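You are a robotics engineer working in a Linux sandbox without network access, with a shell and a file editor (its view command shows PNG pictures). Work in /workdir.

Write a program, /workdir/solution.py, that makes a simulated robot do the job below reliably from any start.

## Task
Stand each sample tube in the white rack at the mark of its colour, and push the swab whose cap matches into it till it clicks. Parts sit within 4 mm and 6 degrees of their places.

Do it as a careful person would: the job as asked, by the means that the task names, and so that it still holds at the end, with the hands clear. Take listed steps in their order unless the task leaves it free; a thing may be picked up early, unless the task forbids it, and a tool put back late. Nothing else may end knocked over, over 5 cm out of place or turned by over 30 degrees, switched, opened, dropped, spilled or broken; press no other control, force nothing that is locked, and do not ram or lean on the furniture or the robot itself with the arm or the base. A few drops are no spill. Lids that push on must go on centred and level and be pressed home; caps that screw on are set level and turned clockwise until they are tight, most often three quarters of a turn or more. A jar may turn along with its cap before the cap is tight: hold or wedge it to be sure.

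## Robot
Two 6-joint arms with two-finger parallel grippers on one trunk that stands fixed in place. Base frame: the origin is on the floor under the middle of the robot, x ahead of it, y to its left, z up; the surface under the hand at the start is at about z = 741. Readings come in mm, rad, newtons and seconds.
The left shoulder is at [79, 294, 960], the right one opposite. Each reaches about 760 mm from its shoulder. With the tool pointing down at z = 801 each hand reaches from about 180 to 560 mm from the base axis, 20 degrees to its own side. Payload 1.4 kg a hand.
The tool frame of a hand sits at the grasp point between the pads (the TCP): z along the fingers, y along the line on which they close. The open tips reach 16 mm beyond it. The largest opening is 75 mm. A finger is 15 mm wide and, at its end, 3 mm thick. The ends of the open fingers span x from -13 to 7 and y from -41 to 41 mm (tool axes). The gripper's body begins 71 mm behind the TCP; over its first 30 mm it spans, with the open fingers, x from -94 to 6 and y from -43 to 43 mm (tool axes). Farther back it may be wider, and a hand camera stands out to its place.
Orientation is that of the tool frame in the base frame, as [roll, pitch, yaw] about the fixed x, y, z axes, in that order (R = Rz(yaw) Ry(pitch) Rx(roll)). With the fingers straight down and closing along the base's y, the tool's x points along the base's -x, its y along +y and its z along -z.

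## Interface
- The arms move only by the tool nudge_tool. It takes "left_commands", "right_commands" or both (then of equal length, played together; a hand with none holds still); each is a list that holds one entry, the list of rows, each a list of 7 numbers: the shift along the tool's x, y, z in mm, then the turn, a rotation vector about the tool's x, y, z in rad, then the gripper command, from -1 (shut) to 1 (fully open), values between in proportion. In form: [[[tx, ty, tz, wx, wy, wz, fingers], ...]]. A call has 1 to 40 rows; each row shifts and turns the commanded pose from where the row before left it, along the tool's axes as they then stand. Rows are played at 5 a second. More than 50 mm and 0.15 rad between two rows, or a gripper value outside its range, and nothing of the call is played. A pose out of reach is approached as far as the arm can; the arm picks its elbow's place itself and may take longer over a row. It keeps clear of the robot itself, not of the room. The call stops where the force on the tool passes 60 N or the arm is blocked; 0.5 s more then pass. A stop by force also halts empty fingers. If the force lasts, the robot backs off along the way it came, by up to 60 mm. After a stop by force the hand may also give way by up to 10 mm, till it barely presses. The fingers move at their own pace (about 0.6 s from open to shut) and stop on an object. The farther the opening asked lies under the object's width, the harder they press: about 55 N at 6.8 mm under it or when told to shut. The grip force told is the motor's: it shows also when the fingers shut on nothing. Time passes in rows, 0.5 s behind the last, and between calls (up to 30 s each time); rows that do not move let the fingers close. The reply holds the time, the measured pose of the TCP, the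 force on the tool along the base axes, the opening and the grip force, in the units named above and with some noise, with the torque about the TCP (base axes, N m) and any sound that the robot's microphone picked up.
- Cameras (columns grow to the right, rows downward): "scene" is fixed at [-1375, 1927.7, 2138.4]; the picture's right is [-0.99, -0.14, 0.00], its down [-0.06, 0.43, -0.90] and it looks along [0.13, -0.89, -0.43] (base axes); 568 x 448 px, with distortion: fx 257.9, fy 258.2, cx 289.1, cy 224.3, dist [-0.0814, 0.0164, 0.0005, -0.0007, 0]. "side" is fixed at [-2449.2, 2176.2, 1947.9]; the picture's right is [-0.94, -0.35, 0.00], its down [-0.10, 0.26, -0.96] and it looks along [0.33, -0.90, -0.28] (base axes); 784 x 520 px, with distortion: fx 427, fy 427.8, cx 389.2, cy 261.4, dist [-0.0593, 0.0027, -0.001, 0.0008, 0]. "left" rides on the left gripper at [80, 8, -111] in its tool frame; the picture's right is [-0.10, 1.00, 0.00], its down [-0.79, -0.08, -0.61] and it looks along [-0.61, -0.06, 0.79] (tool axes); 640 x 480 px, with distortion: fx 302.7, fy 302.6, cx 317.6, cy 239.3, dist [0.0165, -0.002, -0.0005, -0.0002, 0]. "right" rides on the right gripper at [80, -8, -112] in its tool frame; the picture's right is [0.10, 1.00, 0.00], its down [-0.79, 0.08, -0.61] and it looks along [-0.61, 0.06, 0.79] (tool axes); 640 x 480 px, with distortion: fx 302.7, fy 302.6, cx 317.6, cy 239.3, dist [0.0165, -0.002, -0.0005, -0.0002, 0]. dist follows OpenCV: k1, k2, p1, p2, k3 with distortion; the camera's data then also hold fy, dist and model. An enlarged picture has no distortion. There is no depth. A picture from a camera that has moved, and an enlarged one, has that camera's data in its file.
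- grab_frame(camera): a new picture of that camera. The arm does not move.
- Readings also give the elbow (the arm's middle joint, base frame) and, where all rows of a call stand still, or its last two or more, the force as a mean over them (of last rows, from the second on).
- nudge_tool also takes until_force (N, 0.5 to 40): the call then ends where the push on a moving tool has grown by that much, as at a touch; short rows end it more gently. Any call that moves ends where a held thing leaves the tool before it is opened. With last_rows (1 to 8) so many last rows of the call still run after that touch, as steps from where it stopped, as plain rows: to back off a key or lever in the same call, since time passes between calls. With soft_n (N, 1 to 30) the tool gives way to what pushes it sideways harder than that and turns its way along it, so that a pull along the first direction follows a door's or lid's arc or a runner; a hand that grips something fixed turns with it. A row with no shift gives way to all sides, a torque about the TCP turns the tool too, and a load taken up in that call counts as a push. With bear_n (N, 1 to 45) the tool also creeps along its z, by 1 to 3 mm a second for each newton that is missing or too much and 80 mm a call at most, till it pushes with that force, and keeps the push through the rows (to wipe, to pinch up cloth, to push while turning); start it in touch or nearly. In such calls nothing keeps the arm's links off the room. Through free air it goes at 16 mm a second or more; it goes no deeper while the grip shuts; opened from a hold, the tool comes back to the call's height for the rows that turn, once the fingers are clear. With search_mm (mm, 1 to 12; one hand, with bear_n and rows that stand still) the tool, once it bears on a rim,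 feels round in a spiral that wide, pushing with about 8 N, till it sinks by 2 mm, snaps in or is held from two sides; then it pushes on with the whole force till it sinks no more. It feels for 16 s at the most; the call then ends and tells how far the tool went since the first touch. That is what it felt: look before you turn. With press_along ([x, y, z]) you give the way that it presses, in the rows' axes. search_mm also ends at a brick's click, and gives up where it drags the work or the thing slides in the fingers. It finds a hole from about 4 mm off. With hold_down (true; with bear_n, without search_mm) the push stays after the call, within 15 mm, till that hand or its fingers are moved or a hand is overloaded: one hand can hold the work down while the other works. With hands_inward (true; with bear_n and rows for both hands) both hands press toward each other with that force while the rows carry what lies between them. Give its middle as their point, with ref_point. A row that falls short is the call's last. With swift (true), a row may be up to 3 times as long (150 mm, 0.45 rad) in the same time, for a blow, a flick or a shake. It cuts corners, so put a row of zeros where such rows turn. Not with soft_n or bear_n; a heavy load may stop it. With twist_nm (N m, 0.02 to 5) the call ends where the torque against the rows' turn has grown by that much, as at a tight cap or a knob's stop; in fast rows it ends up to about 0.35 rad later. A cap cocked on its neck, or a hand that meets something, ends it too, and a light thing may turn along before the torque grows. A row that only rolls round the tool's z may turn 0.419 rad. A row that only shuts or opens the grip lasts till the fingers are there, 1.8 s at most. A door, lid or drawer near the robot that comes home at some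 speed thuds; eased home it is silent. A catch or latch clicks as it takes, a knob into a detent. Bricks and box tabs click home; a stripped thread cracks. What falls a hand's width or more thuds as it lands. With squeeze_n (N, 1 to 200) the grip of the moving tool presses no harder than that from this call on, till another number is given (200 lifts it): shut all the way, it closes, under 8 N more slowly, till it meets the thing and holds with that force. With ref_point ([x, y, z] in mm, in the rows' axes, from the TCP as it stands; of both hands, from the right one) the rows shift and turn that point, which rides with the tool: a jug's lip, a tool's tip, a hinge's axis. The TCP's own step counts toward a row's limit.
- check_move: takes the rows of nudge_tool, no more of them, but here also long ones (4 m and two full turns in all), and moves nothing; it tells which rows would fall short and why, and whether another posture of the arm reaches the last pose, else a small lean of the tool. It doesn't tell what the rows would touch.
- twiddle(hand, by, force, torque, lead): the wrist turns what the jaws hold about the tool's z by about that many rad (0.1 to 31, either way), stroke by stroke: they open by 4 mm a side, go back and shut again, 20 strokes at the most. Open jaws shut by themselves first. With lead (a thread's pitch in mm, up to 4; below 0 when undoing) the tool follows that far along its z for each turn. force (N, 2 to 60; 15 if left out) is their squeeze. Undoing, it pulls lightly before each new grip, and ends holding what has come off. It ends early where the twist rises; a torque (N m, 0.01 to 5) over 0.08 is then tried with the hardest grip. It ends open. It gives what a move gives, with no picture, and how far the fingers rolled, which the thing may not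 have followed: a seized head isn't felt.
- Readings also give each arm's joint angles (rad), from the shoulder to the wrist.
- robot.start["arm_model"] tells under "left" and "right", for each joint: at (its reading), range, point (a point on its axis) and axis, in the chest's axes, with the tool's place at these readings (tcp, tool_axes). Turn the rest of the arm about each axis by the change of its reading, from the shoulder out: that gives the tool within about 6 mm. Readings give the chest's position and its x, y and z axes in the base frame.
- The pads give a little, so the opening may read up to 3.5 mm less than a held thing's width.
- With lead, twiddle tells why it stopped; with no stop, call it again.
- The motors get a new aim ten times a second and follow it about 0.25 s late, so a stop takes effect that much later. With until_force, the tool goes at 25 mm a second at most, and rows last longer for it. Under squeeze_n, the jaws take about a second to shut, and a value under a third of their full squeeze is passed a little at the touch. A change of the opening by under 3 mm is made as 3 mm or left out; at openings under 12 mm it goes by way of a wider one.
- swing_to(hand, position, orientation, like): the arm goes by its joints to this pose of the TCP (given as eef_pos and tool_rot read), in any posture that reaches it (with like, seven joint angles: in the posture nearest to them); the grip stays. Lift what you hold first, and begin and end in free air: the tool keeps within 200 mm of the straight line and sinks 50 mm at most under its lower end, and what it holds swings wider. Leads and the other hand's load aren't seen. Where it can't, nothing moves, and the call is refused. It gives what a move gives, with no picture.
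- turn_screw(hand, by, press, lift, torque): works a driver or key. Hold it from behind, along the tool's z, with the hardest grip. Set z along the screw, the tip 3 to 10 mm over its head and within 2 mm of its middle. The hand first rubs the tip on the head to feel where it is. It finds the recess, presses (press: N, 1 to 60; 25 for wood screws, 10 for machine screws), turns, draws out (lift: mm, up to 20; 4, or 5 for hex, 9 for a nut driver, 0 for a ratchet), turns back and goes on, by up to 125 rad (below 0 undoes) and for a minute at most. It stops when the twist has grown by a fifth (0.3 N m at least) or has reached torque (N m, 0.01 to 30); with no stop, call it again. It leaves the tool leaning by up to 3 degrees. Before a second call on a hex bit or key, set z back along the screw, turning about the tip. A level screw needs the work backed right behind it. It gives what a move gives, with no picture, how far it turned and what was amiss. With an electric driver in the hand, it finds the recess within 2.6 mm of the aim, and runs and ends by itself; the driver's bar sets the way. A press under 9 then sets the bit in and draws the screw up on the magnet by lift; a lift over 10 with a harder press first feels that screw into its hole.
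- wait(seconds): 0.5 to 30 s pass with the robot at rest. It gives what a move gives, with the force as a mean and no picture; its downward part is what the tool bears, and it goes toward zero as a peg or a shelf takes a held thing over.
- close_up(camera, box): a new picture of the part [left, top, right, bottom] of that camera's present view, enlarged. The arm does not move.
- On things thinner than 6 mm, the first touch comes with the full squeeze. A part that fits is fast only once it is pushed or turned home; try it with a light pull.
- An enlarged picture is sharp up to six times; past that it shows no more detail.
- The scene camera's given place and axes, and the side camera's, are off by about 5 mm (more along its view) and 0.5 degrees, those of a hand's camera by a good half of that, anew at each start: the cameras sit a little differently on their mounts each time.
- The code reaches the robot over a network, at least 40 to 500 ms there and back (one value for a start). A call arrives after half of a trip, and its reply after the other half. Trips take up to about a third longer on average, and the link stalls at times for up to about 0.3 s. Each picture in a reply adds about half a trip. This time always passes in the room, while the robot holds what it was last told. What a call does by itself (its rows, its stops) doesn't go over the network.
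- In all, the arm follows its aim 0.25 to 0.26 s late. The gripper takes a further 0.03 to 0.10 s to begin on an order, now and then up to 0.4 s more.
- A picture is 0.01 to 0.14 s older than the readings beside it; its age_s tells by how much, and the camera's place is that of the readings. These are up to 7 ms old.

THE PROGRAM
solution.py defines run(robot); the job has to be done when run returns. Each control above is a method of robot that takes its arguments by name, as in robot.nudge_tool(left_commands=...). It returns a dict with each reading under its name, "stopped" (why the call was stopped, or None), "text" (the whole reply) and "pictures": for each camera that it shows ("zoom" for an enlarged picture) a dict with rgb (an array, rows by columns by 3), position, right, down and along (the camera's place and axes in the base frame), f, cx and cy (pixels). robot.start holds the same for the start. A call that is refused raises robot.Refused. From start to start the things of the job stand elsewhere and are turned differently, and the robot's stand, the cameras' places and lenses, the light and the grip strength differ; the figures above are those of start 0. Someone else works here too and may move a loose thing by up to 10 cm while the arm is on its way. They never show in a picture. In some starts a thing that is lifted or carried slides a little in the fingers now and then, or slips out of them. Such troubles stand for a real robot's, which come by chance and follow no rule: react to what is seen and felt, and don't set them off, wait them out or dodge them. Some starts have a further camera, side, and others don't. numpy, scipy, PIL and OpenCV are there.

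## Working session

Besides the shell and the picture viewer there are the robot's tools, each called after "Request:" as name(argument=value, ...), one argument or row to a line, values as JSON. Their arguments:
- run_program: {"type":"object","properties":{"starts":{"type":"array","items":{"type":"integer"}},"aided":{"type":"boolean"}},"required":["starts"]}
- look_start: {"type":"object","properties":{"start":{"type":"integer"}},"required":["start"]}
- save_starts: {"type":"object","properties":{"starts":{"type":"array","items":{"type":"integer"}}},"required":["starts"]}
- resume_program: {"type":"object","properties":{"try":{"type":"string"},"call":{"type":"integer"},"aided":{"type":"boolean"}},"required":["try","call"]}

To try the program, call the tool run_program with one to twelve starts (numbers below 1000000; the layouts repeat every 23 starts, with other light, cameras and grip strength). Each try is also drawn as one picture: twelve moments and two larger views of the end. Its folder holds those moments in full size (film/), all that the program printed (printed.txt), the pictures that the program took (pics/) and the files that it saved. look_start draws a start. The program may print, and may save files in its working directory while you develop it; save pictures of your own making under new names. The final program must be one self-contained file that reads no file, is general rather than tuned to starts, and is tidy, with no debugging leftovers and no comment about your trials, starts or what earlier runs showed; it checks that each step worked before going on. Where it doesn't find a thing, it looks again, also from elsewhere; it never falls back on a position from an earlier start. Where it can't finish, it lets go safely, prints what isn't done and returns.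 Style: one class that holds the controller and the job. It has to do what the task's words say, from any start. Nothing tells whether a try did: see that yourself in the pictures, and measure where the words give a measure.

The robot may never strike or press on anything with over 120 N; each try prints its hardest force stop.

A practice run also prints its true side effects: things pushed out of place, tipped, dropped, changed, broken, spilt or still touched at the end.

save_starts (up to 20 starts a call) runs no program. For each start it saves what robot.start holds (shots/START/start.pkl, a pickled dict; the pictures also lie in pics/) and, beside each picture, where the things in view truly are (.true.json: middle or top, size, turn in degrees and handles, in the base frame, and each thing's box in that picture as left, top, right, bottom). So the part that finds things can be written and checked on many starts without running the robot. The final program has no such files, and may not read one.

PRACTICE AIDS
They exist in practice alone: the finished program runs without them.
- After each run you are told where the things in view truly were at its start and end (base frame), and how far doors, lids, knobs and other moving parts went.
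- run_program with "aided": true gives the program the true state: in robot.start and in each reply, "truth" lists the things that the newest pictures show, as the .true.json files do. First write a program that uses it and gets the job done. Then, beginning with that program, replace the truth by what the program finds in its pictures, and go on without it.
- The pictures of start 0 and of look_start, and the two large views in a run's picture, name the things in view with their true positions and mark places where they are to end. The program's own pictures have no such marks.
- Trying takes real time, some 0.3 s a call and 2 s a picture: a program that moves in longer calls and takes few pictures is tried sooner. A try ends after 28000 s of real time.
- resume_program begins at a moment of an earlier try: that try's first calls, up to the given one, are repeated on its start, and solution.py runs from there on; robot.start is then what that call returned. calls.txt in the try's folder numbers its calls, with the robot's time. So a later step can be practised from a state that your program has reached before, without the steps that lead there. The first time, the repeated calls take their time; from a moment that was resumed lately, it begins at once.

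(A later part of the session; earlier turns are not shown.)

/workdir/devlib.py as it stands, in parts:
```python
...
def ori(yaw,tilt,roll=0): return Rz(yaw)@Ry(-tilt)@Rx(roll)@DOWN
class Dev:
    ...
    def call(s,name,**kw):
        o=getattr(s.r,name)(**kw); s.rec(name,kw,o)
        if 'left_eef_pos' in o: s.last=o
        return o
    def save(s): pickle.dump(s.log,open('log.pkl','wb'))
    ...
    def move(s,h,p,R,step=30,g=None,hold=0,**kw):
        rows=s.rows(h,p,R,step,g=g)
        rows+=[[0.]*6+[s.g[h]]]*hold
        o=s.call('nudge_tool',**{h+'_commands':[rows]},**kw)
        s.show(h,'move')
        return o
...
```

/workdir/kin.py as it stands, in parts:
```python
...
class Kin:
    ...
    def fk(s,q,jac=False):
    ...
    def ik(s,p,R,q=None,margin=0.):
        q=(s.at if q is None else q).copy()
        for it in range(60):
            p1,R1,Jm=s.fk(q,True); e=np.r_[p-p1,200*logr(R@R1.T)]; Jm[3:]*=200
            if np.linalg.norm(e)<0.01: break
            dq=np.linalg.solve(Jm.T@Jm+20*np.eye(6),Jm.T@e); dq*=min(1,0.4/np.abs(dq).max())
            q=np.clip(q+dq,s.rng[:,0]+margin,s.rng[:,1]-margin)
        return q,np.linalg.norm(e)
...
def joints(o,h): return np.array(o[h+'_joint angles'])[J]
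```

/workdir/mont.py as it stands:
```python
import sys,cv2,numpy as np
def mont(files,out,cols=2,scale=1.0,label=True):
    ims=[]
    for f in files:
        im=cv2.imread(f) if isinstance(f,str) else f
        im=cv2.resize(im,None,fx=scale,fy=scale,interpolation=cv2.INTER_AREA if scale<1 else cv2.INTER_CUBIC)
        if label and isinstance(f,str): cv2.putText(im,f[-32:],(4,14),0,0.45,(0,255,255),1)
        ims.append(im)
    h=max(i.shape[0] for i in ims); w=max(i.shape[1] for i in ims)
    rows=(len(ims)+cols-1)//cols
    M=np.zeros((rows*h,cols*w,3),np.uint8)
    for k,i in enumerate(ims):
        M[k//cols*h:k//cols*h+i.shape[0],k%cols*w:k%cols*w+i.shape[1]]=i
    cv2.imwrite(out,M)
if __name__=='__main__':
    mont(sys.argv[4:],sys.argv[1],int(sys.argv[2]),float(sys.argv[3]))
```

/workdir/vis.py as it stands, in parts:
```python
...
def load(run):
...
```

```bash
mkdir -p /workdir/src && cd /workdir && cat > src/a_geom.py <<'EOF'
"""Stand the sample tubes in the rack by colour and click the matching swab into each.

The hand cameras guide every move. Outlines of the rack, the tubes and the swabs are fitted to
the pictures; the rack, which is fixed, also calibrates the arms' readings and the size of the set.
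Lengths are in mm, poses are 4 x 4 matrices in the base frame, twists are (shift, rotation vector).
"""
from types import SimpleNamespace

import cv2
import numpy as np
from scipy.spatial.transform import Rotation

HUES = {'red': 0, 'yellow': 44, 'green': 140, 'blue': 218, 'purple': 278}
COLOURS = list(HUES)
PALE, ANY = 5, 6                      # kinds of edge beside the five colours
JOINTS = [0, 1, 3, 4, 5, 6]           # the joints that move, among the seven readings
UP = np.array([0., 0., 1.])

# The set at scale 1. A tube or swab has its origin in the middle of its top, with z up.
RACK_HEIGHT, HOLE_PITCH, HOLE_DEPTH = 40., 45., 35.
TUBE_RADIUS, TUBE_LENGTH = 8.5, 90.
CAP_RADIUS, CAP_HEIGHT, PLUG_END, SWAB_LENGTH = 7.63, 25., 34., 103.


# ---------------------------------------------------------------- geometry

def turn(vector):
    """The rotation matrix of a rotation vector."""
    return cv2.Rodrigues(np.asarray(vector, float))[0]


def skew(v):
    return np.array([[0, -v[2], v[1]], [v[2], 0, -v[0]], [-v[1], v[0], 0]])


def unit(v):
    return v / (np.linalg.norm(v, axis=-1, keepdims=True) + 1e-12)


def frame(position=(0, 0, 0), rotation=np.eye(3)):
    pose = np.eye(4)
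    pose[:3, :3], pose[:3, 3] = rotation, position
    return pose


def inverse(pose):
    return frame(-pose[:3, :3].T @ pose[:3, 3], pose[:3, :3].T)


def carry(pose, points):
    """Points given in the frame of a pose, in the frame that the pose is given in."""
    return np.asarray(points, float) @ pose[:3, :3].T + pose[:3, 3]


def shifted(pose, shift):
    return frame(pose[:3, 3] + shift, pose[:3, :3])


def twisted(pose, twist):
    return frame(pose[:3, 3] + twist[:3], turn(twist[3:]) @ pose[:3, :3])


def twist_to(start, end):
    spin = Rotation.from_matrix(end[:3, :3] @ start[:3, :3].T).as_rotvec()
    return np.r_[end[:3, 3] - start[:3, 3], spin]


def spread(shift, degrees, axes=np.eye(3)):
    """The covariance of a twist, from its deviations along and about the given axes."""
    root = np.kron(np.eye(2), axes) * np.r_[np.ones(3) * shift, np.ones(3) * np.radians(degrees)]
    return root @ root.T


def attitude(yaw, tilt):
    """Fingers down, then leaning out by tilt degrees towards the heading yaw."""
    return turn(UP * np.radians(yaw)) @ turn([0, -np.radians(tilt), 0]) @ np.diag([-1., 1., -1.])


def forward(arm, angles):
    """The tool's pose at these joint angles, and the Jacobian of its twist."""
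    rotation, offset, axes, points = np.eye(3), np.zeros(3), [], []
    for axis, point, angle in zip(arm.axes, arm.points, angles - arm.zero):
        axes.append(rotation @ axis)
        points.append(rotation @ point + offset)
        rotation = rotation @ turn(axis * angle)
        offset = points[-1] - rotation @ point
    pose = frame(offset, rotation) @ arm.home
    return pose, np.vstack([np.cross(axes, pose[:3, 3] - points).T, np.transpose(axes)])


def solve(arm, pose, angles, margin=0.):
    """Joint angles for a pose, beginning at the given ones, and whether they reach it."""
    weight = np.r_[1, 1, 1, 200, 200, 200]
    for _ in range(25):
        now, jacobian = forward(arm, angles)
        error, jacobian = weight * twist_to(now, pose), weight[:, None] * jacobian
        if np.linalg.norm(error) < 0.3:
            return angles, True
        step = np.linalg.solve(jacobian.T @ jacobian + 60 * np.eye(6), jacobian.T @ error)
        angles = np.clip(angles + step * min(1, 0.5 / np.abs(step).max()),
                         arm.limits[:, 0] + margin, arm.limits[:, 1] - margin)
    return angles, False

EOF
cat > src/b_vision.py <<'EOF'

# ---------------------------------------------------------------- outlines
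# An outline is an array with a row for each sample of an edge that shows from the eye:
# its point, the edge's direction, a direction out of the surface that it bounds, and its kind.

def segment(start, end, out, kind, count):
    start, end = np.array(start, float), np.array(end, float)
    share = (np.arange(count)[:, None] + 0.75) / (count + 0.5)
    return np.c_[start + share * (end - start), np.tile(np.r_[unit(end - start), out, kind], (count, 1))]


def flanks(eye, top, bottom, kind, count):
    """Both sides of a cone or cylinder between two (radius, height) pairs."""
    sides = []
    for sign in (-1, 1):
        angle = np.arctan2(eye[1], eye[0]) + sign * np.arccos(min(1, top[0] / np.hypot(*eye[:2])))
        out = np.array([np.cos(angle), np.sin(angle), 0])
        sides.append(segment(top[0] * out + top[1] * UP, bottom[0] * out + bottom[1] * UP, out, kind, count))
    return np.vstack(sides)


def ring(eye, radius, height, out, kind, count=7, near=True):
    """The near or far arc of a circle; out is 1 where the surface lies below it, else -1."""
    angle = np.arctan2(eye[1], eye[0]) + np.linspace(-1, 1, count) + (0 if near else np.pi)
    cos, sin, zero = np.cos(angle), np.sin(angle), np.zeros(count)
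    return np.c_[radius * cos, radius * sin, zero + height, -sin, cos, zero, zero, zero, zero + out, zero + kind]


def tube_outline(eye, colour, free):
    """A tube's band; of a free one, which no hole hides, also the label and the foot."""
    kind, band = COLOURS.index(colour), TUBE_RADIUS + 0.05
    edges = [flanks(eye, (band, -6.2), (band, -28), kind, 7),
             ring(eye, band, -6.2, 1, kind), ring(eye, band, -28, -1, kind),
             flanks(eye, (band, -28), (band, -52), ANY, 4)]
    if free:
        edges += [ring(eye, band, -56, -1, ANY), flanks(eye, (TUBE_RADIUS, -57), (TUBE_RADIUS, -86), ANY, 6),
                  ring(eye, 6.5, -TUBE_LENGTH, -1, ANY, near=eye[2] > -TUBE_LENGTH)]
    return np.vstack(edges)


def swab_outline(eye, colour, free):
    """A swab's cap; of a free one, which no hole hides, also the plug, the stick and the bud."""
    kind, above = COLOURS.index(colour), eye[2] / np.hypot(*eye[:2])
    top = (CAP_RADIUS, -1.2) if abs(above) > 1 else (CAP_RADIUS - 1.2, 0)
    edges = [flanks(eye, (CAP_RADIUS, -1.5), (CAP_RADIUS, -15), kind, 6),
             ring(eye, *top, 1, kind, near=above < 0), flanks(eye, (8.73, -21.5), (8.73, -CAP_HEIGHT), kind, 2)]
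    if free:
        edges += [flanks(eye, (1.5, -42), (1.5, -88), ANY, 8), flanks(eye, (2.7, -94), (2.7, -99), PALE, 2),
                  ring(eye, 1.5, -SWAB_LENGTH, -1, PALE, 5)]
    else:
        edges.append(ring(eye, 8.73, -CAP_HEIGHT, -1, kind))
    return np.vstack(edges)


def rack_outline(eye, order):
    """The marks on the rack's top and front. Its origin is on the middle hole, x to its back."""
    edges = []
    for slot, colour in enumerate(order):
        y, kind = (slot - 2) * HOLE_PITCH, COLOURS.index(colour)
        faces = [((-15, y, 0.2), (-27, y, 0.2), 2), ((-30.2, y, -3.7), (-30.2, y, -18.2), 0)]
        for first, second, normal in faces:
            first, second, side = np.array(first), np.array(second), np.array([0, 14., 0])
            if unit(eye - first)[normal] * (normal - 1) > 0.2:
                across = unit(second - first)
                edges += [segment(first - side, first + side, -across, kind, 6),
                          segment(second - side, second + side, across, kind, 6),
                          segment(first - side, second - side, -unit(side), kind, 4),
                          segment(first + side, second + side, unit(side), kind, 4)]
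    return np.vstack(edges + [np.zeros((0, 10))])


# ---------------------------------------------------------------- pictures

def pixels(view, points):
    """Where points of the base frame show in a view."""
    local = carry(inverse(view.camera), points)
    x = local[..., :2] / np.maximum(local[..., 2:], 1.)
    r2, (k1, k2, p1, p2) = np.minimum((x * x).sum(-1, keepdims=True), 3), view.dist[:4]
    x = x * (1 + k1 * r2 + k2 * r2 * r2 + 2 * x @ [[p2], [p1]]) + r2 * [p2, p1]
    return x * view.focal + view.centre


def on_level(view, pixel, height):
    """The point at this height that shows at a pixel."""
    aim = (pixel - view.centre) / view.focal
    for _ in range(3):
        aim = aim + (pixel - pixels(view, carry(view.camera, 100 * np.r_[aim, 1]))) / view.focal
    ray = view.camera[:3, :3] @ np.r_[aim, 1]
    return view.camera[:3, 3] + ray * (height - view.camera[2, 3]) / min(ray[2], -0.05)


def in_sight(view, points):
    """Which points lie in the picture and not behind the hand's own gripper."""
    pixel, size = pixels(view, points), view.image.shape[1::-1]
    eye, local = carry(inverse(view.tool), view.camera[:3, 3]), carry(inverse(view.tool), points)
    _, y, z = (eye + (local - eye) * eye[0] / np.maximum(eye[0] - local[:, :1], 1)).T
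    aside, back = np.abs(y) - view.opening / 2, 18 - z
    finger = (back > 0) & (aside > -1.5 - 0.06 * view.opening) & (aside < 6 + 0.3 * back + 0.5 * np.maximum(back - 25, 0))
    hidden = (local[:, 0] < 4) & (finger | (z < -50)) & view.masked
    return ~hidden & (pixel > 4).all(1) & (pixel < np.subtract(size, 5)).all(1)


def likeness(rgb, colour):
    """How well, from 0 to 1, the pixels match a colour. The warm ones have to stand out from wood."""
    hue, saturation, value = cv2.split(cv2.cvtColor(rgb / 255, cv2.COLOR_RGB2HSV))
    width, least = (14, 0.55) if colour in ('red', 'yellow') else (30, 0.25)
    off = (hue - HUES[colour] + 180) % 360 - 180
    return np.exp(-(off / width) ** 2) * np.clip((saturation - least) * 10, 0, 1) * (value > 0.1)


def patches(view, colour):
    """The middle and the area in pixels of each patch of a colour."""
    mask = likeness(cv2.GaussianBlur(view.image, (0, 0), 0.7), colour) > 0.4
    mask = cv2.morphologyEx(mask.astype(np.uint8), cv2.MORPH_OPEN, np.ones((2, 2), np.uint8))
    _, _, stats, middles = cv2.connectedComponentsWithStats(mask, connectivity=4)
    return [(middle - 0.5, area) for middle, area in zip(middles[1:], stats[1:, 4]) if area >= 15]


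def find_edges(view, pixel, normal, kind, reach):
    """The offset of the best edge within reach along each normal, and its strength."""
    step = 0.5 * view.zoom ** 0.5
    count = int(reach.max() / step) + 7
    offsets = np.arange(-count, count + 1) * step
    spots = pixel[:, None] + offsets[:, None] * normal[:, None]
    along = (normal[:, ::-1] * [-1, 1])[:, None] * view.zoom ** 0.5
    profile = sum(cv2.remap(view.image, np.float32(spots + side * along), None, cv2.INTER_LINEAR,
                            borderMode=cv2.BORDER_REPLICATE) for side in (-1, 0, 1)) / 3
    profile = cv2.GaussianBlur(profile, (5, 1), 1.)
    change, offsets = profile[:, 6:-4] - profile[:, 4:-6], offsets[5:-5]
    size = np.linalg.norm(change, axis=2)
    score = size.copy()
    for index in np.unique(kind[kind < PALE]):
        like = likeness(profile[kind == index], COLOURS[index])
        score[kind == index] *= like[:, :-10] * (1 - 0.85 * like[:, 10:])
    score[kind == PALE] = np.maximum(-1.5 * change[kind == PALE, :, 2], 0)
    score *= np.abs(offsets) <= reach[:, None] + step
    nearness = 1 / (1 + (offsets / reach[:, None]) ** 2 * np.where(kind == ANY, 3, 0.5)[:, None])
    rows = np.arange(len(pixel))[:, None]
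    best = np.clip((score * nearness).argmax(1), 2, len(offsets) - 3)[:, None]
    peak = np.clip(best - 2 + size[rows, best + np.arange(-2, 3)].argmax(1)[:, None], 1, len(offsets) - 2)
    before, at, after = size[rows, peak + np.arange(-1, 2)].T
    fine = np.clip((before - after) / np.minimum(2 * (before - 2 * at + after), -1e-6), -1, 1)
    return offsets[peak[:, 0]] + step * fine, score[rows, best][:, 0]


def fit(view, outline, scale, prior, covariance, start=None, reaches=(6, 4, 2.5, 1.5, 1, 0.8)):
    """Fit an outline's pose to a view, looking for its edges within ever fewer mm.

    Gives the pose, its covariance, and the number and share of edges in sight that agree with it.
    """
    pose, stiffness = prior if start is None else start, np.linalg.inv(covariance)
    for reach in reaches:
        edges = outline(carry(inverse(pose), view.camera[:3, 3]) / scale)
        edges = edges[in_sight(view, carry(pose, scale * edges[:, :3]))]
        if len(edges) < 8:
            return SimpleNamespace(pose=prior, covariance=covariance, count=0, share=0., rough=0.)
        points, kind = carry(pose, scale * edges[:, :3]), edges[:, 9].astype(int)
        pixel = pixels(view, points)
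        slope = np.stack([pixels(view, points + 0.1 * axis) - pixel for axis in np.eye(3)], 2) / 0.1
        tangent, out = (np.einsum('nij,nj->ni', slope, edges[:, i:i + 3] @ pose[:3, :3].T) for i in (3, 6))
        normal = unit(tangent[:, ::-1] * [-1, 1])
        normal *= np.where((normal * out).sum(1) < 0, -1, 1)[:, None]
        slope = np.einsum('ni,nij->nj', normal, slope)
        span = np.maximum(reach * np.linalg.norm(slope, axis=1), 1.5)
        offset, strength = find_edges(view, pixel, normal, kind, span)
        jacobian = np.c_[slope, np.cross(points - pose[:3, 3], slope)]
        found = strength > 3.5
        trust = found * np.minimum(strength / 10, 1) * ((kind < PALE) | (reach < 3)) / (0.4 ** 2 * view.zoom)
        step = np.zeros(6)
        for narrowing in (1, 0.6, 0.35, 0.35):
            weight = trust / (1 + ((offset - jacobian @ step) / (narrowing * span)) ** 2) ** 2
            information = jacobian.T @ (jacobian * weight[:, None]) + stiffness
            step = np.linalg.solve(information, jacobian.T @ (weight * offset) + stiffness @ twist_to(pose, prior))
        pose = twisted(pose, step)
    miss = np.abs(offset - jacobian @ step)
    agree = found & (miss < 0.7 * view.zoom ** 0.5)
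    return SimpleNamespace(pose=pose, covariance=np.linalg.inv(information), count=int(agree.sum()),
                           share=agree.mean(), rough=np.median(miss[found]) if found.any() else 0, kind=kind, agree=agree)

EOF
cat > off.py <<'EOF'
import pickle, sys, time
from mont import mont
exec(open('src/a_geom.py').read()); exec(open('src/b_vision.py').read())
np.set_printoptions(precision=2, suppress=True, linewidth=170)
def readpose(o,h): return frame(o[h+'_eef_pos'],Rotation.from_euler('xyz',o[h+'_tool_rot']).as_matrix())
def campose(pic): return frame(pic['position'],Rotation.from_matrix(np.transpose([pic['right'],pic['down'],pic['along']])).as_matrix())
def decode(pic):
    rgb=pic['rgb']
    return cv2.imdecode(rgb,1)[:,:,::-1] if rgb.ndim<3 else rgb
def loadv(run):
    L=pickle.load(open(f'runs/{run}/log.pkl','rb')); out=[]; last=None; mount={}
    for i,(n,kw,o) in enumerate(L):
        if 'left_eef_pos' in o: last=o
        for c,pic in o['pictures'].items():
            if c in('scene','side'): continue
            h=kw.get('camera',c)
            if i==0: mount[h]=inverse(readpose(o,h))@campose(pic); f0=pic['f']
            v=SimpleNamespace(image=np.float32(decode(pic)),focal=np.array([pic['f'],pic.get('fy',pic['f'])]),centre=np.array([pic['cx'],pic['cy']]),dist=np.array(pic.get('dist',np.zeros(5)),float),
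               camera=campose(pic),zoom=max(1,pic['f']/f0) if c=='zoom' else 1,opening=last[h+'_gripper_width'],masked=True,hand=h,call=i,o=last)
            v.tool=v.camera@inverse(mount[h]); out.append(v)
    return L,out
def draw(v,outline,scale,pose,im=None,col=(255,255,0),k=1):
    if im is None: im=cv2.resize(np.uint8(v.image[:,:,::-1]),None,fx=k,fy=k,interpolation=cv2.INTER_CUBIC)
    e=outline(carry(inverse(pose),v.camera[:3,3])/scale); P=carry(pose,scale*e[:,:3])
    for u,ok in zip(pixels(v,P),in_sight(v,P)):
        cv2.circle(im,tuple(np.round(((u+.5)*k-.5)*16).astype(int).tolist()),16,col if ok else (0,0,255),-1,cv2.LINE_AA,4)
    return im
EOF
cat > t10.py <<'EOF'
from off import *
L,V=loadv('006_start0'); print([(i,v.hand,v.call,round(v.zoom,1),v.opening) for i,v in enumerate(V)])
ims=[]
for i,ol,col,d in [(12,tube_outline,'yellow',8),(14,tube_outline,'yellow',8),(15,tube_outline,'yellow',8),(18,swab_outline,'blue',8),(22,swab_outline,'blue',8),(23,swab_outline,'blue',8)]:
    v=V[i]; T=frame(v.tool[:3,3]+UP*d, v.tool[:3,:3]@attitude(0,25).T)
    o=lambda e:ol(e,col,i in(14,15,22,23))
    t=time.time(); r=fit(v,o,1.005,T,spread(5,[5,5,1]),reaches=(8,6,4,2.5,2.5,1.5,1,.8)); print(time.time()-t,r.count,r.share,r.rough,(inverse(v.tool)@r.pose)[:3,3],np.degrees(twist_to(T,r.pose)[3:]),np.sqrt(np.diag(r.covariance))*[1,1,1,57,57,57])
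    ims.append(draw(v,o,1.005,r.pose))
mont(ims,'tmp/m1.png',3,1)
EOF
python t10.py
```

```text
[(0, 'right', 0, 1, 74.9), (1, 'left', 0, 1, 74.9), (2, 'left', 3, 1, 74.9), (3, 'left', 5, 1, 74.9), (4, 'left', 7, 1, 74.9), (5, 'left', 9, 1, 74.9), (6, 'right', 10, 1, 0.0), (7, 'right', 11, 4.0, 0.0), (8, 'left', 14, 1, 38.1), (9, 'left', 16, 1, 38.1), (10, 'left', 17, 2.7, 38.1), (11, 'left', 19, 1, 15.7), (12, 'left', 20, 2.7, 15.7), (13, 'left', 22, 1, 15.7), (14, 'left', 23, 2.7, 15.7), (15, 'left', 24, 5.3, 15.7), (16, 'right', 26, 1, 38.1), (17, 'right', 28, 1, 38.1), (18, 'right', 29, 2.7, 38.1), (19, 'right', 31, 1, 16.1), (20, 'right', 32, 2.7, 16.1), (21, 'right', 34, 1, 16.1), (22, 'right', 35, 2.7, 16.1), (23, 'right', 36, 5.3, 16.1), (24, 'left', 39, 1, 15.7), (25, 'right', 40, 1, 16.1), (26, 'left', 43, 1, 15.7), (27, 'left', 44, 2.5, 15.7), (28, 'right', 47, 1, 16.1), (29, 'right', 48, 2.5, 16.1)]
0.014543771743774414 25 0.9259259259259259 0.07678328379394762 [ -3.48  -0.11 -11.98] [-0.24  0.06 -0.  ] [0.73 0.09 0.42 0.15 0.57 0.99]
0.014005184173583984 42 0.8076923076923077 0.2244017610378695 [ -4.77  -0.21 -10.02] [-0.22  1.31 -0.  ] [0.46 0.06 0.27 0.06 0.18 0.99]
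0.011309623718261719 19 0.6551724137931034 0.1837671509082922 [-3.49 -0.12 -9.57] [-0.24  0.14  0.  ] [0.56 0.13 0.42 0.11 0.31 0.99]
0.010431051254272461 28 0.9333333333333333 0.5425980509802384 [-3.42  0.55 -4.89] [-0.76  2.97  0.  ] [0.52 0.07 0.18 0.28 1.56 0.99]
0.011775493621826172 23 0.6216216216216216 0.6072045999967017 [-0.38 -0.29  0.59] [  0.44 -12.    -0.02] [1.08 0.12 0.58 0.2  0.35 0.99]
0.01192927360534668 9 0.2 2.9900339458475607 [ 14.44  -0.53 -11.21] [ -0.6  -41.34  -0.03] [0.36 0.04 0.28 0.83 0.11 0.98]
```

View /workdir/tmp/m1.png

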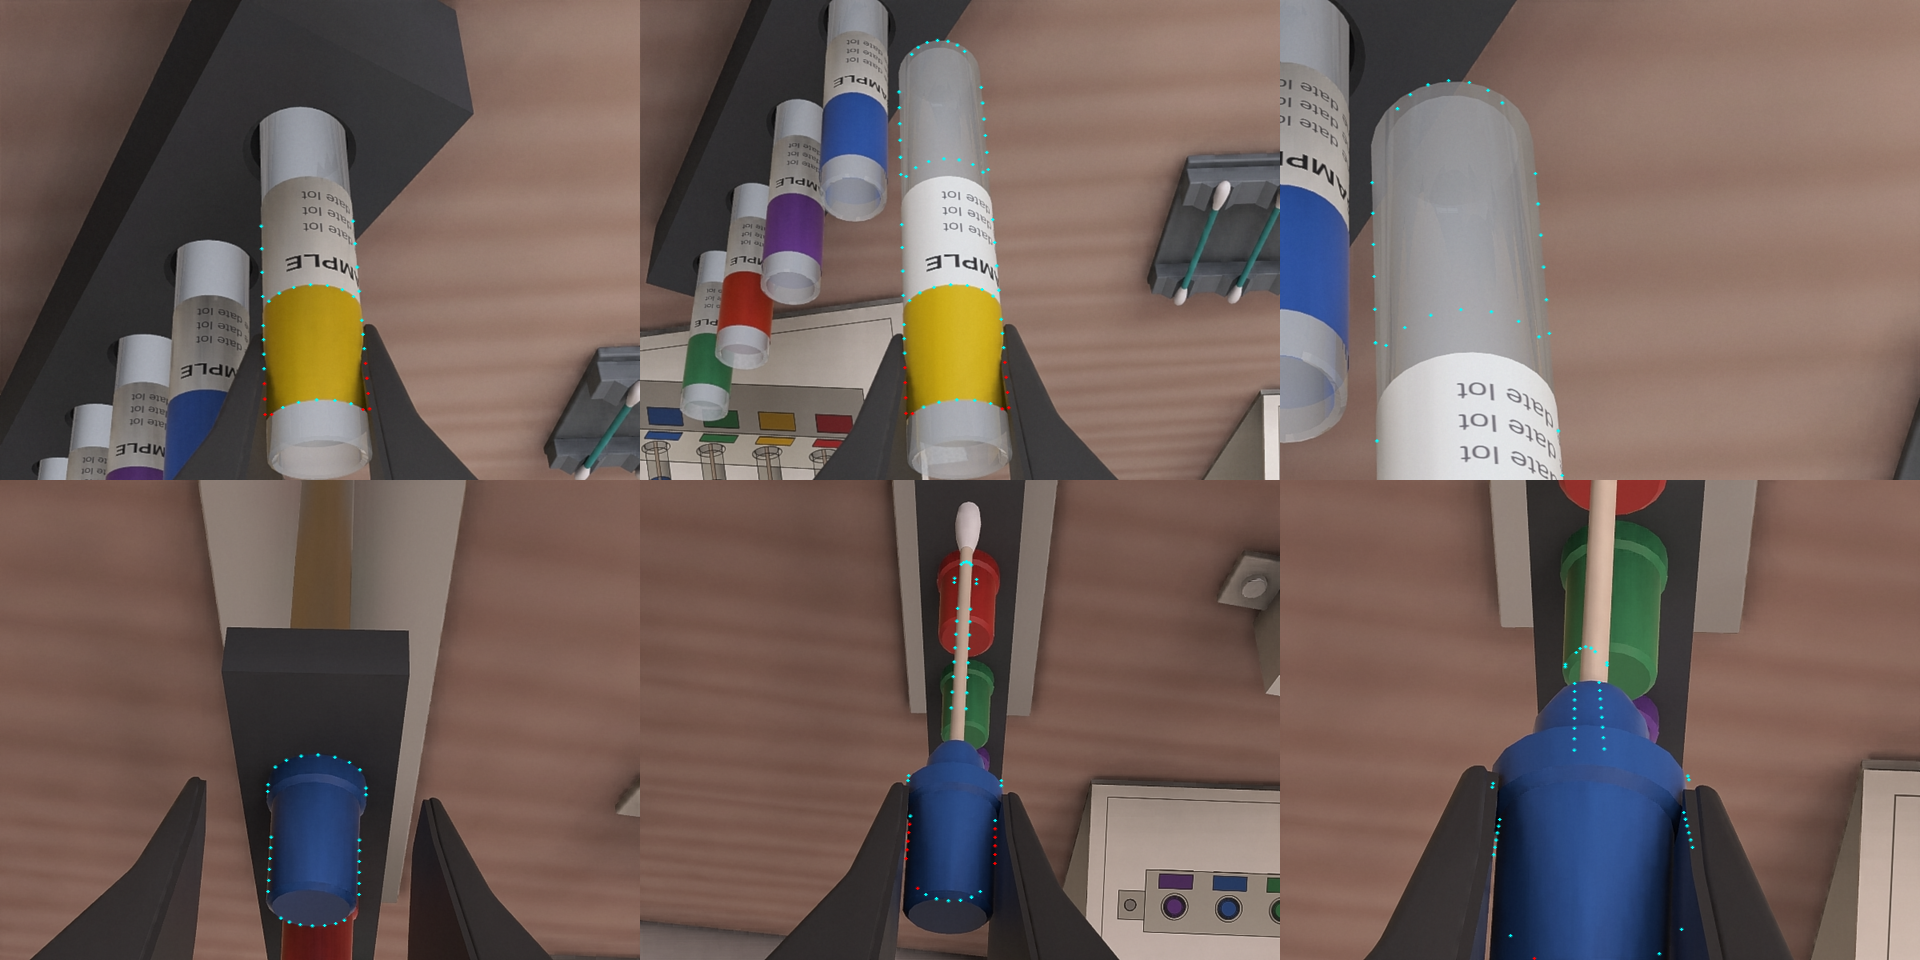

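```bash
cd /workdir && cat > t11.py <<'EOF'
from off import *
L,V=loadv('006_start0')
mont([np.uint8(V[i].image[:,:,::-1]) for i in (27,29)],'tmp/m1.png',2,1.5)
EOF
python t11.py
```

```text
(no output)
```

View /workdir/tmp/m1.png

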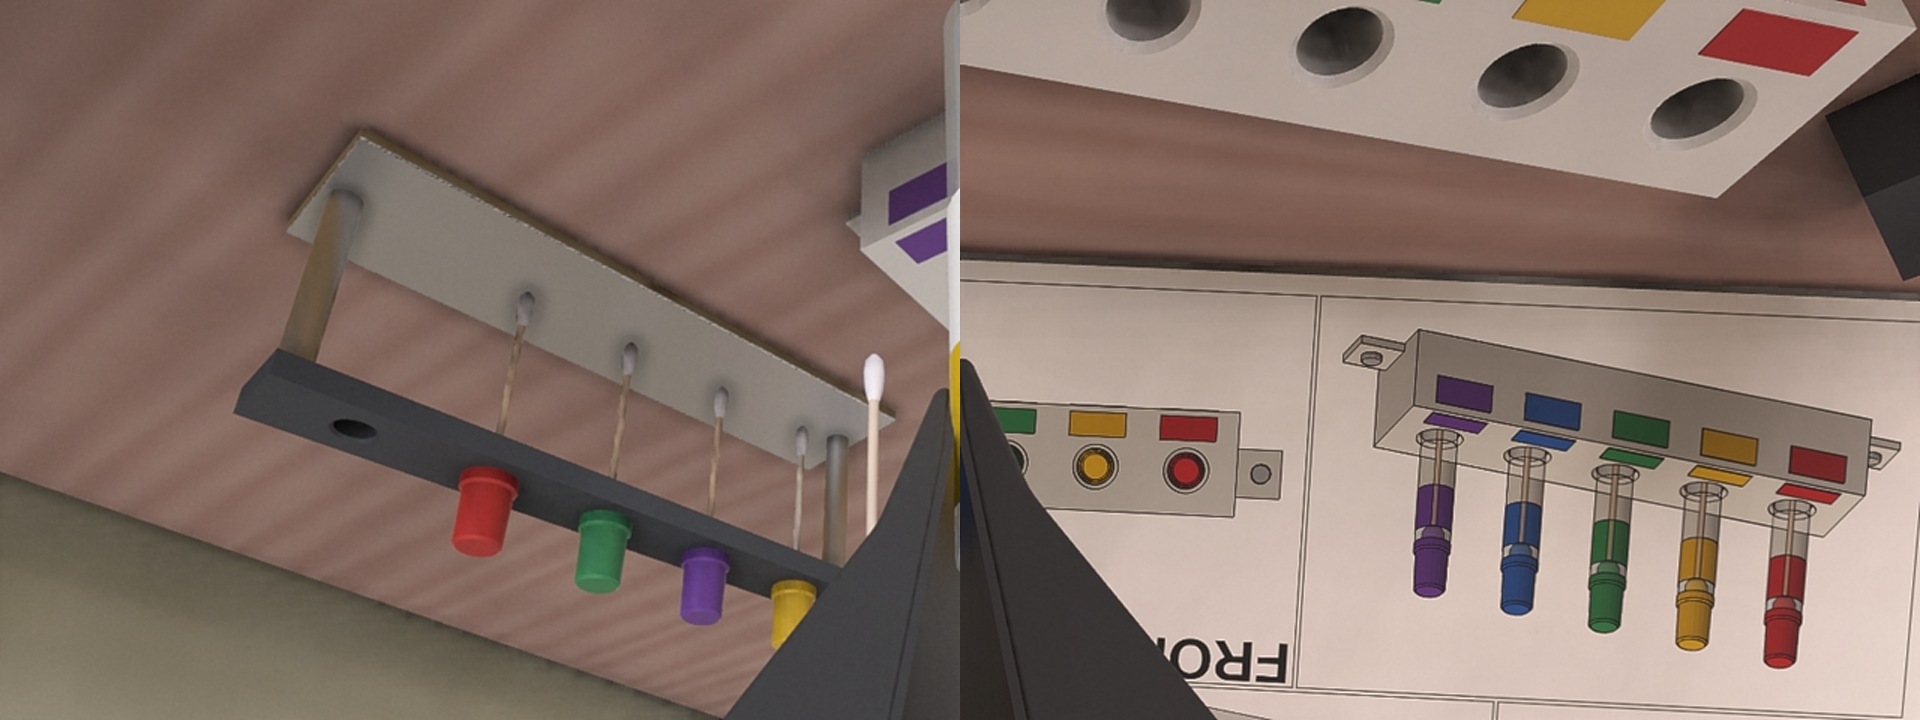

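```bash
cd /workdir && cat > e7.py <<'EOF'
OFF={'left':np.radians([-0.64,1.28,-1.08,1.95,-0.99,-2.79]),'right':np.radians([1,-0.81,1.37,-1.78,1.59,-1.79])}
def run(robot):
    d=Dev(robot)
    def tm(h,p,R,dp=(0,0,0),**kw):
        q,e=d.K[h].ik(np.array(p,float),R,d.qc[h]); p1,R1=d.K[h].fk(q-OFF[h])
        return d.move(h,np.array(p)+dp,R1,hold=5,**kw)
    def shot(h,*z):
        d.call('grab_frame',camera=h)
        for b in z: d.call('close_up',camera=h,box=b)
    def side(h,X,w):
        t,C=d.campose(h); p,R=pose(d.last,h); q=joints(d.last,h); _,R=d.K[h].fk(q+OFF[h]); Y=(np.array(X)-p-R@t)@(R@C); u,v=Y[:2]/Y[2]*303+[318,239]
        u=float(np.clip(u,w/2,640-w/2)); v=float(np.clip(v,w*3/8,480-w*3/8)); print(u,v)
        d.call('close_up',camera=h,box=[u-w/2,v-w*3/8,u+w/2,v+w*3/8])
    try:
        tm('left',[329,359,900],ori(0,25),g=0)
        tm('left',[329,359,828],ori(0,25),(1,0.5,4),step=15)
        o=d.move('left',*d.cmd['left'],g=-1,hold=7,squeeze_n=30)
        o=tm('left',[329,359,950],ori(0,25),(1,0.5,4),step=10)
        tm('right',[320,-192,920],ori(0,25),g=0)
        tm('right',[320,-192,849],ori(0,25),(-3,-1,0),step=15); shot('right',[160,20,480,260])
        o=d.move('right',*d.cmd['right'],g=-1,hold=7,squeeze_n=30); shot('right',[160,20,480,260])
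        o=tm('right',[320,-192,975],ori(0,25),(-3,-1,0),step=10); shot('right',[160,20,480,260],[260,60,380,150],[260,160,380,250])
        tm('left',[290,110,950],ori(-65,45)); tm('right',[370,20,960],ori(20,25)); shot('left'); side('left',[370,20,910],240); side('left',[370,20,935],107); side('left',[370,20,870],107)
        tm('right',[290,-110,950],ori(65,45)); tm('left',[370,-20,950],ori(-20,25)); shot('right'); side('right',[370,-20,910],240); side('right',[370,-20,875],107); side('right',[370,-20,940],107)
        shot('left',[160,20,480,260])
        o=d.move('left',*d.cmd['left'],hold=2);print([t for t in o['truth'] if t['name'] in('yellow banded tube','blue capped swab')])
    finally: d.save()
EOF
(echo "QUIET=1"; cat kin.py devlib.py e7.py) > solution.py
```

```text
(no output)
```

Request:
run_program(
  starts=[0],
  aided=true,
)

```text
start 0: the program ran to its end; ended at 48 s after 31 calls; force stops 0; side effects: tube yellow is still touched; sample swab blue is still touched; picture: runs/008_start0/film.png
truly, at the start (base frame, mm): red banded tube middle [429.0, 282.0, 791.0], turned -128.0 degrees; yellow banded tube middle [329.0, 359.0, 791.0], turned -128.0 degrees; green banded tube middle [463.0, 256.0, 791.0], turned -128.0 degrees; blue banded tube middle [362.0, 334.0, 791.0], turned -128.0 degrees; purple banded tube middle [396.0, 308.0, 791.0], turned -128.0 degrees; red capped swab middle [362.0, -188.0, 800.0], turned -84.0 degrees; yellow capped swab middle [488.0, -176.0, 800.0], turned -84.0 degrees; green capped swab middle [404.0, -184.0, 800.0], turned -84.0 degrees; blue capped swab middle [320.0, -192.0, 800.0], turned -84.0 degrees; purple capped swab middle [446.0, -180.0, 800.0], turned -84.0 degrees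; grey tube block middle [396.0, 308.0, 756.0], turned -128.0 degrees; sample swab leaflet middle [645.0, 119.0, 874.0], turned -85.0 degrees; swab stand middle [404.0, -184.0, 783.0], turned -84.0 degrees; teal swab middle [497.0, 455.0, 756.0], turned -5.0 degrees; teal swab middle [499.0, 480.0, 756.0], turned -5.0 degrees; oil stained swab middle [501.0, 506.0, 756.0], turned -5.0 degrees
truly, at the end (base frame, mm): red banded tube middle [431.0, 282.0, 791.0], turned -128.0 degrees; yellow banded tube middle [371.0, -12.0, 908.0], turned -151.0 degrees; green banded tube middle [464.0, 255.0, 791.0], turned -128.0 degrees; blue banded tube middle [364.0, 334.0, 791.0], turned -128.0 degrees; purple banded tube middle [398.0, 308.0, 791.0], turned -128.0 degrees; red capped swab middle [364.0, -187.0, 800.0], turned -85.0 degrees; yellow capped swab middle [490.0, -176.0, 800.0], turned -85.0 degrees; green capped swab middle [406.0, -183.0, 800.0], turned -85.0 degrees; blue capped swab middle [298.0, -90.0, 903.0], turned -21.0 degrees; purple capped swab middle [448.0, -179.0, 800.0], turned -85.0 degrees; swab stand middle [406.0, -183.0, 783.0], turned -85.0 degrees; sample swab leaflet middle [645.0, 119.0, 874.0], turned -85.0 degrees; grey tube block middle [398.0, 308.0, 756.0], turned -128.0 degrees
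367.2862848111779 203.65223341322059
369.82190575836154 232.75073897916056
363.36380216746335 158.63825639618744
269.0269458151178 204.30761456501773
272.40547868934794 164.77616780574408
266.02716476357364 239.40737216486627
[{'name': 'yellow banded tube', 'centre': [371.0, -12.0, 908.0], 'size': [17.0, 17.0, 90.0], 'yaw': -151.0, 'tilt': 0, 'foot_top_z': [863.0, 954.0]}, {'name': 'blue capped swab', 'centre': [298.0, -90.0, 903.0], 'size': [18.0, 18.0, 104.0], 'yaw': -21.0, 'tilt': 19, 'foot_top_z': [851.0, 955.0]}]
```

```bash
cd /workdir && cat > t11.py <<'EOF'
from off import *
L,V=loadv('008_start0'); print([(i,v.hand,v.call,round(v.zoom,1),v.opening) for i,v in enumerate(V)])
mont([np.uint8(V[i].image[:,:,::-1]) for i in (7,8,9,11,12,13,15,16,17)],'tmp/m1.png',3,1)
EOF
python t11.py
```

```text
[(0, 'right', 0, 1, 74.9), (1, 'left', 0, 1, 74.9), (2, 'right', 7, 1, 38.1), (3, 'right', 8, 2.0, 38.1), (4, 'right', 10, 1, 15.7), (5, 'right', 11, 2.0, 15.7), (6, 'right', 13, 1, 15.7), (7, 'right', 14, 2.0, 15.7), (8, 'right', 15, 5.3, 15.7), (9, 'right', 16, 5.3, 15.7), (10, 'left', 19, 1, 16.1), (11, 'left', 20, 2.7, 16.1), (12, 'left', 21, 6.0, 16.1), (13, 'left', 22, 6.0, 16.1), (14, 'right', 25, 1, 15.7), (15, 'right', 26, 2.7, 15.7), (16, 'right', 27, 6.0, 15.7), (17, 'right', 28, 6.0, 15.7), (18, 'left', 29, 1, 16.1), (19, 'left', 30, 2.0, 16.1)]
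```

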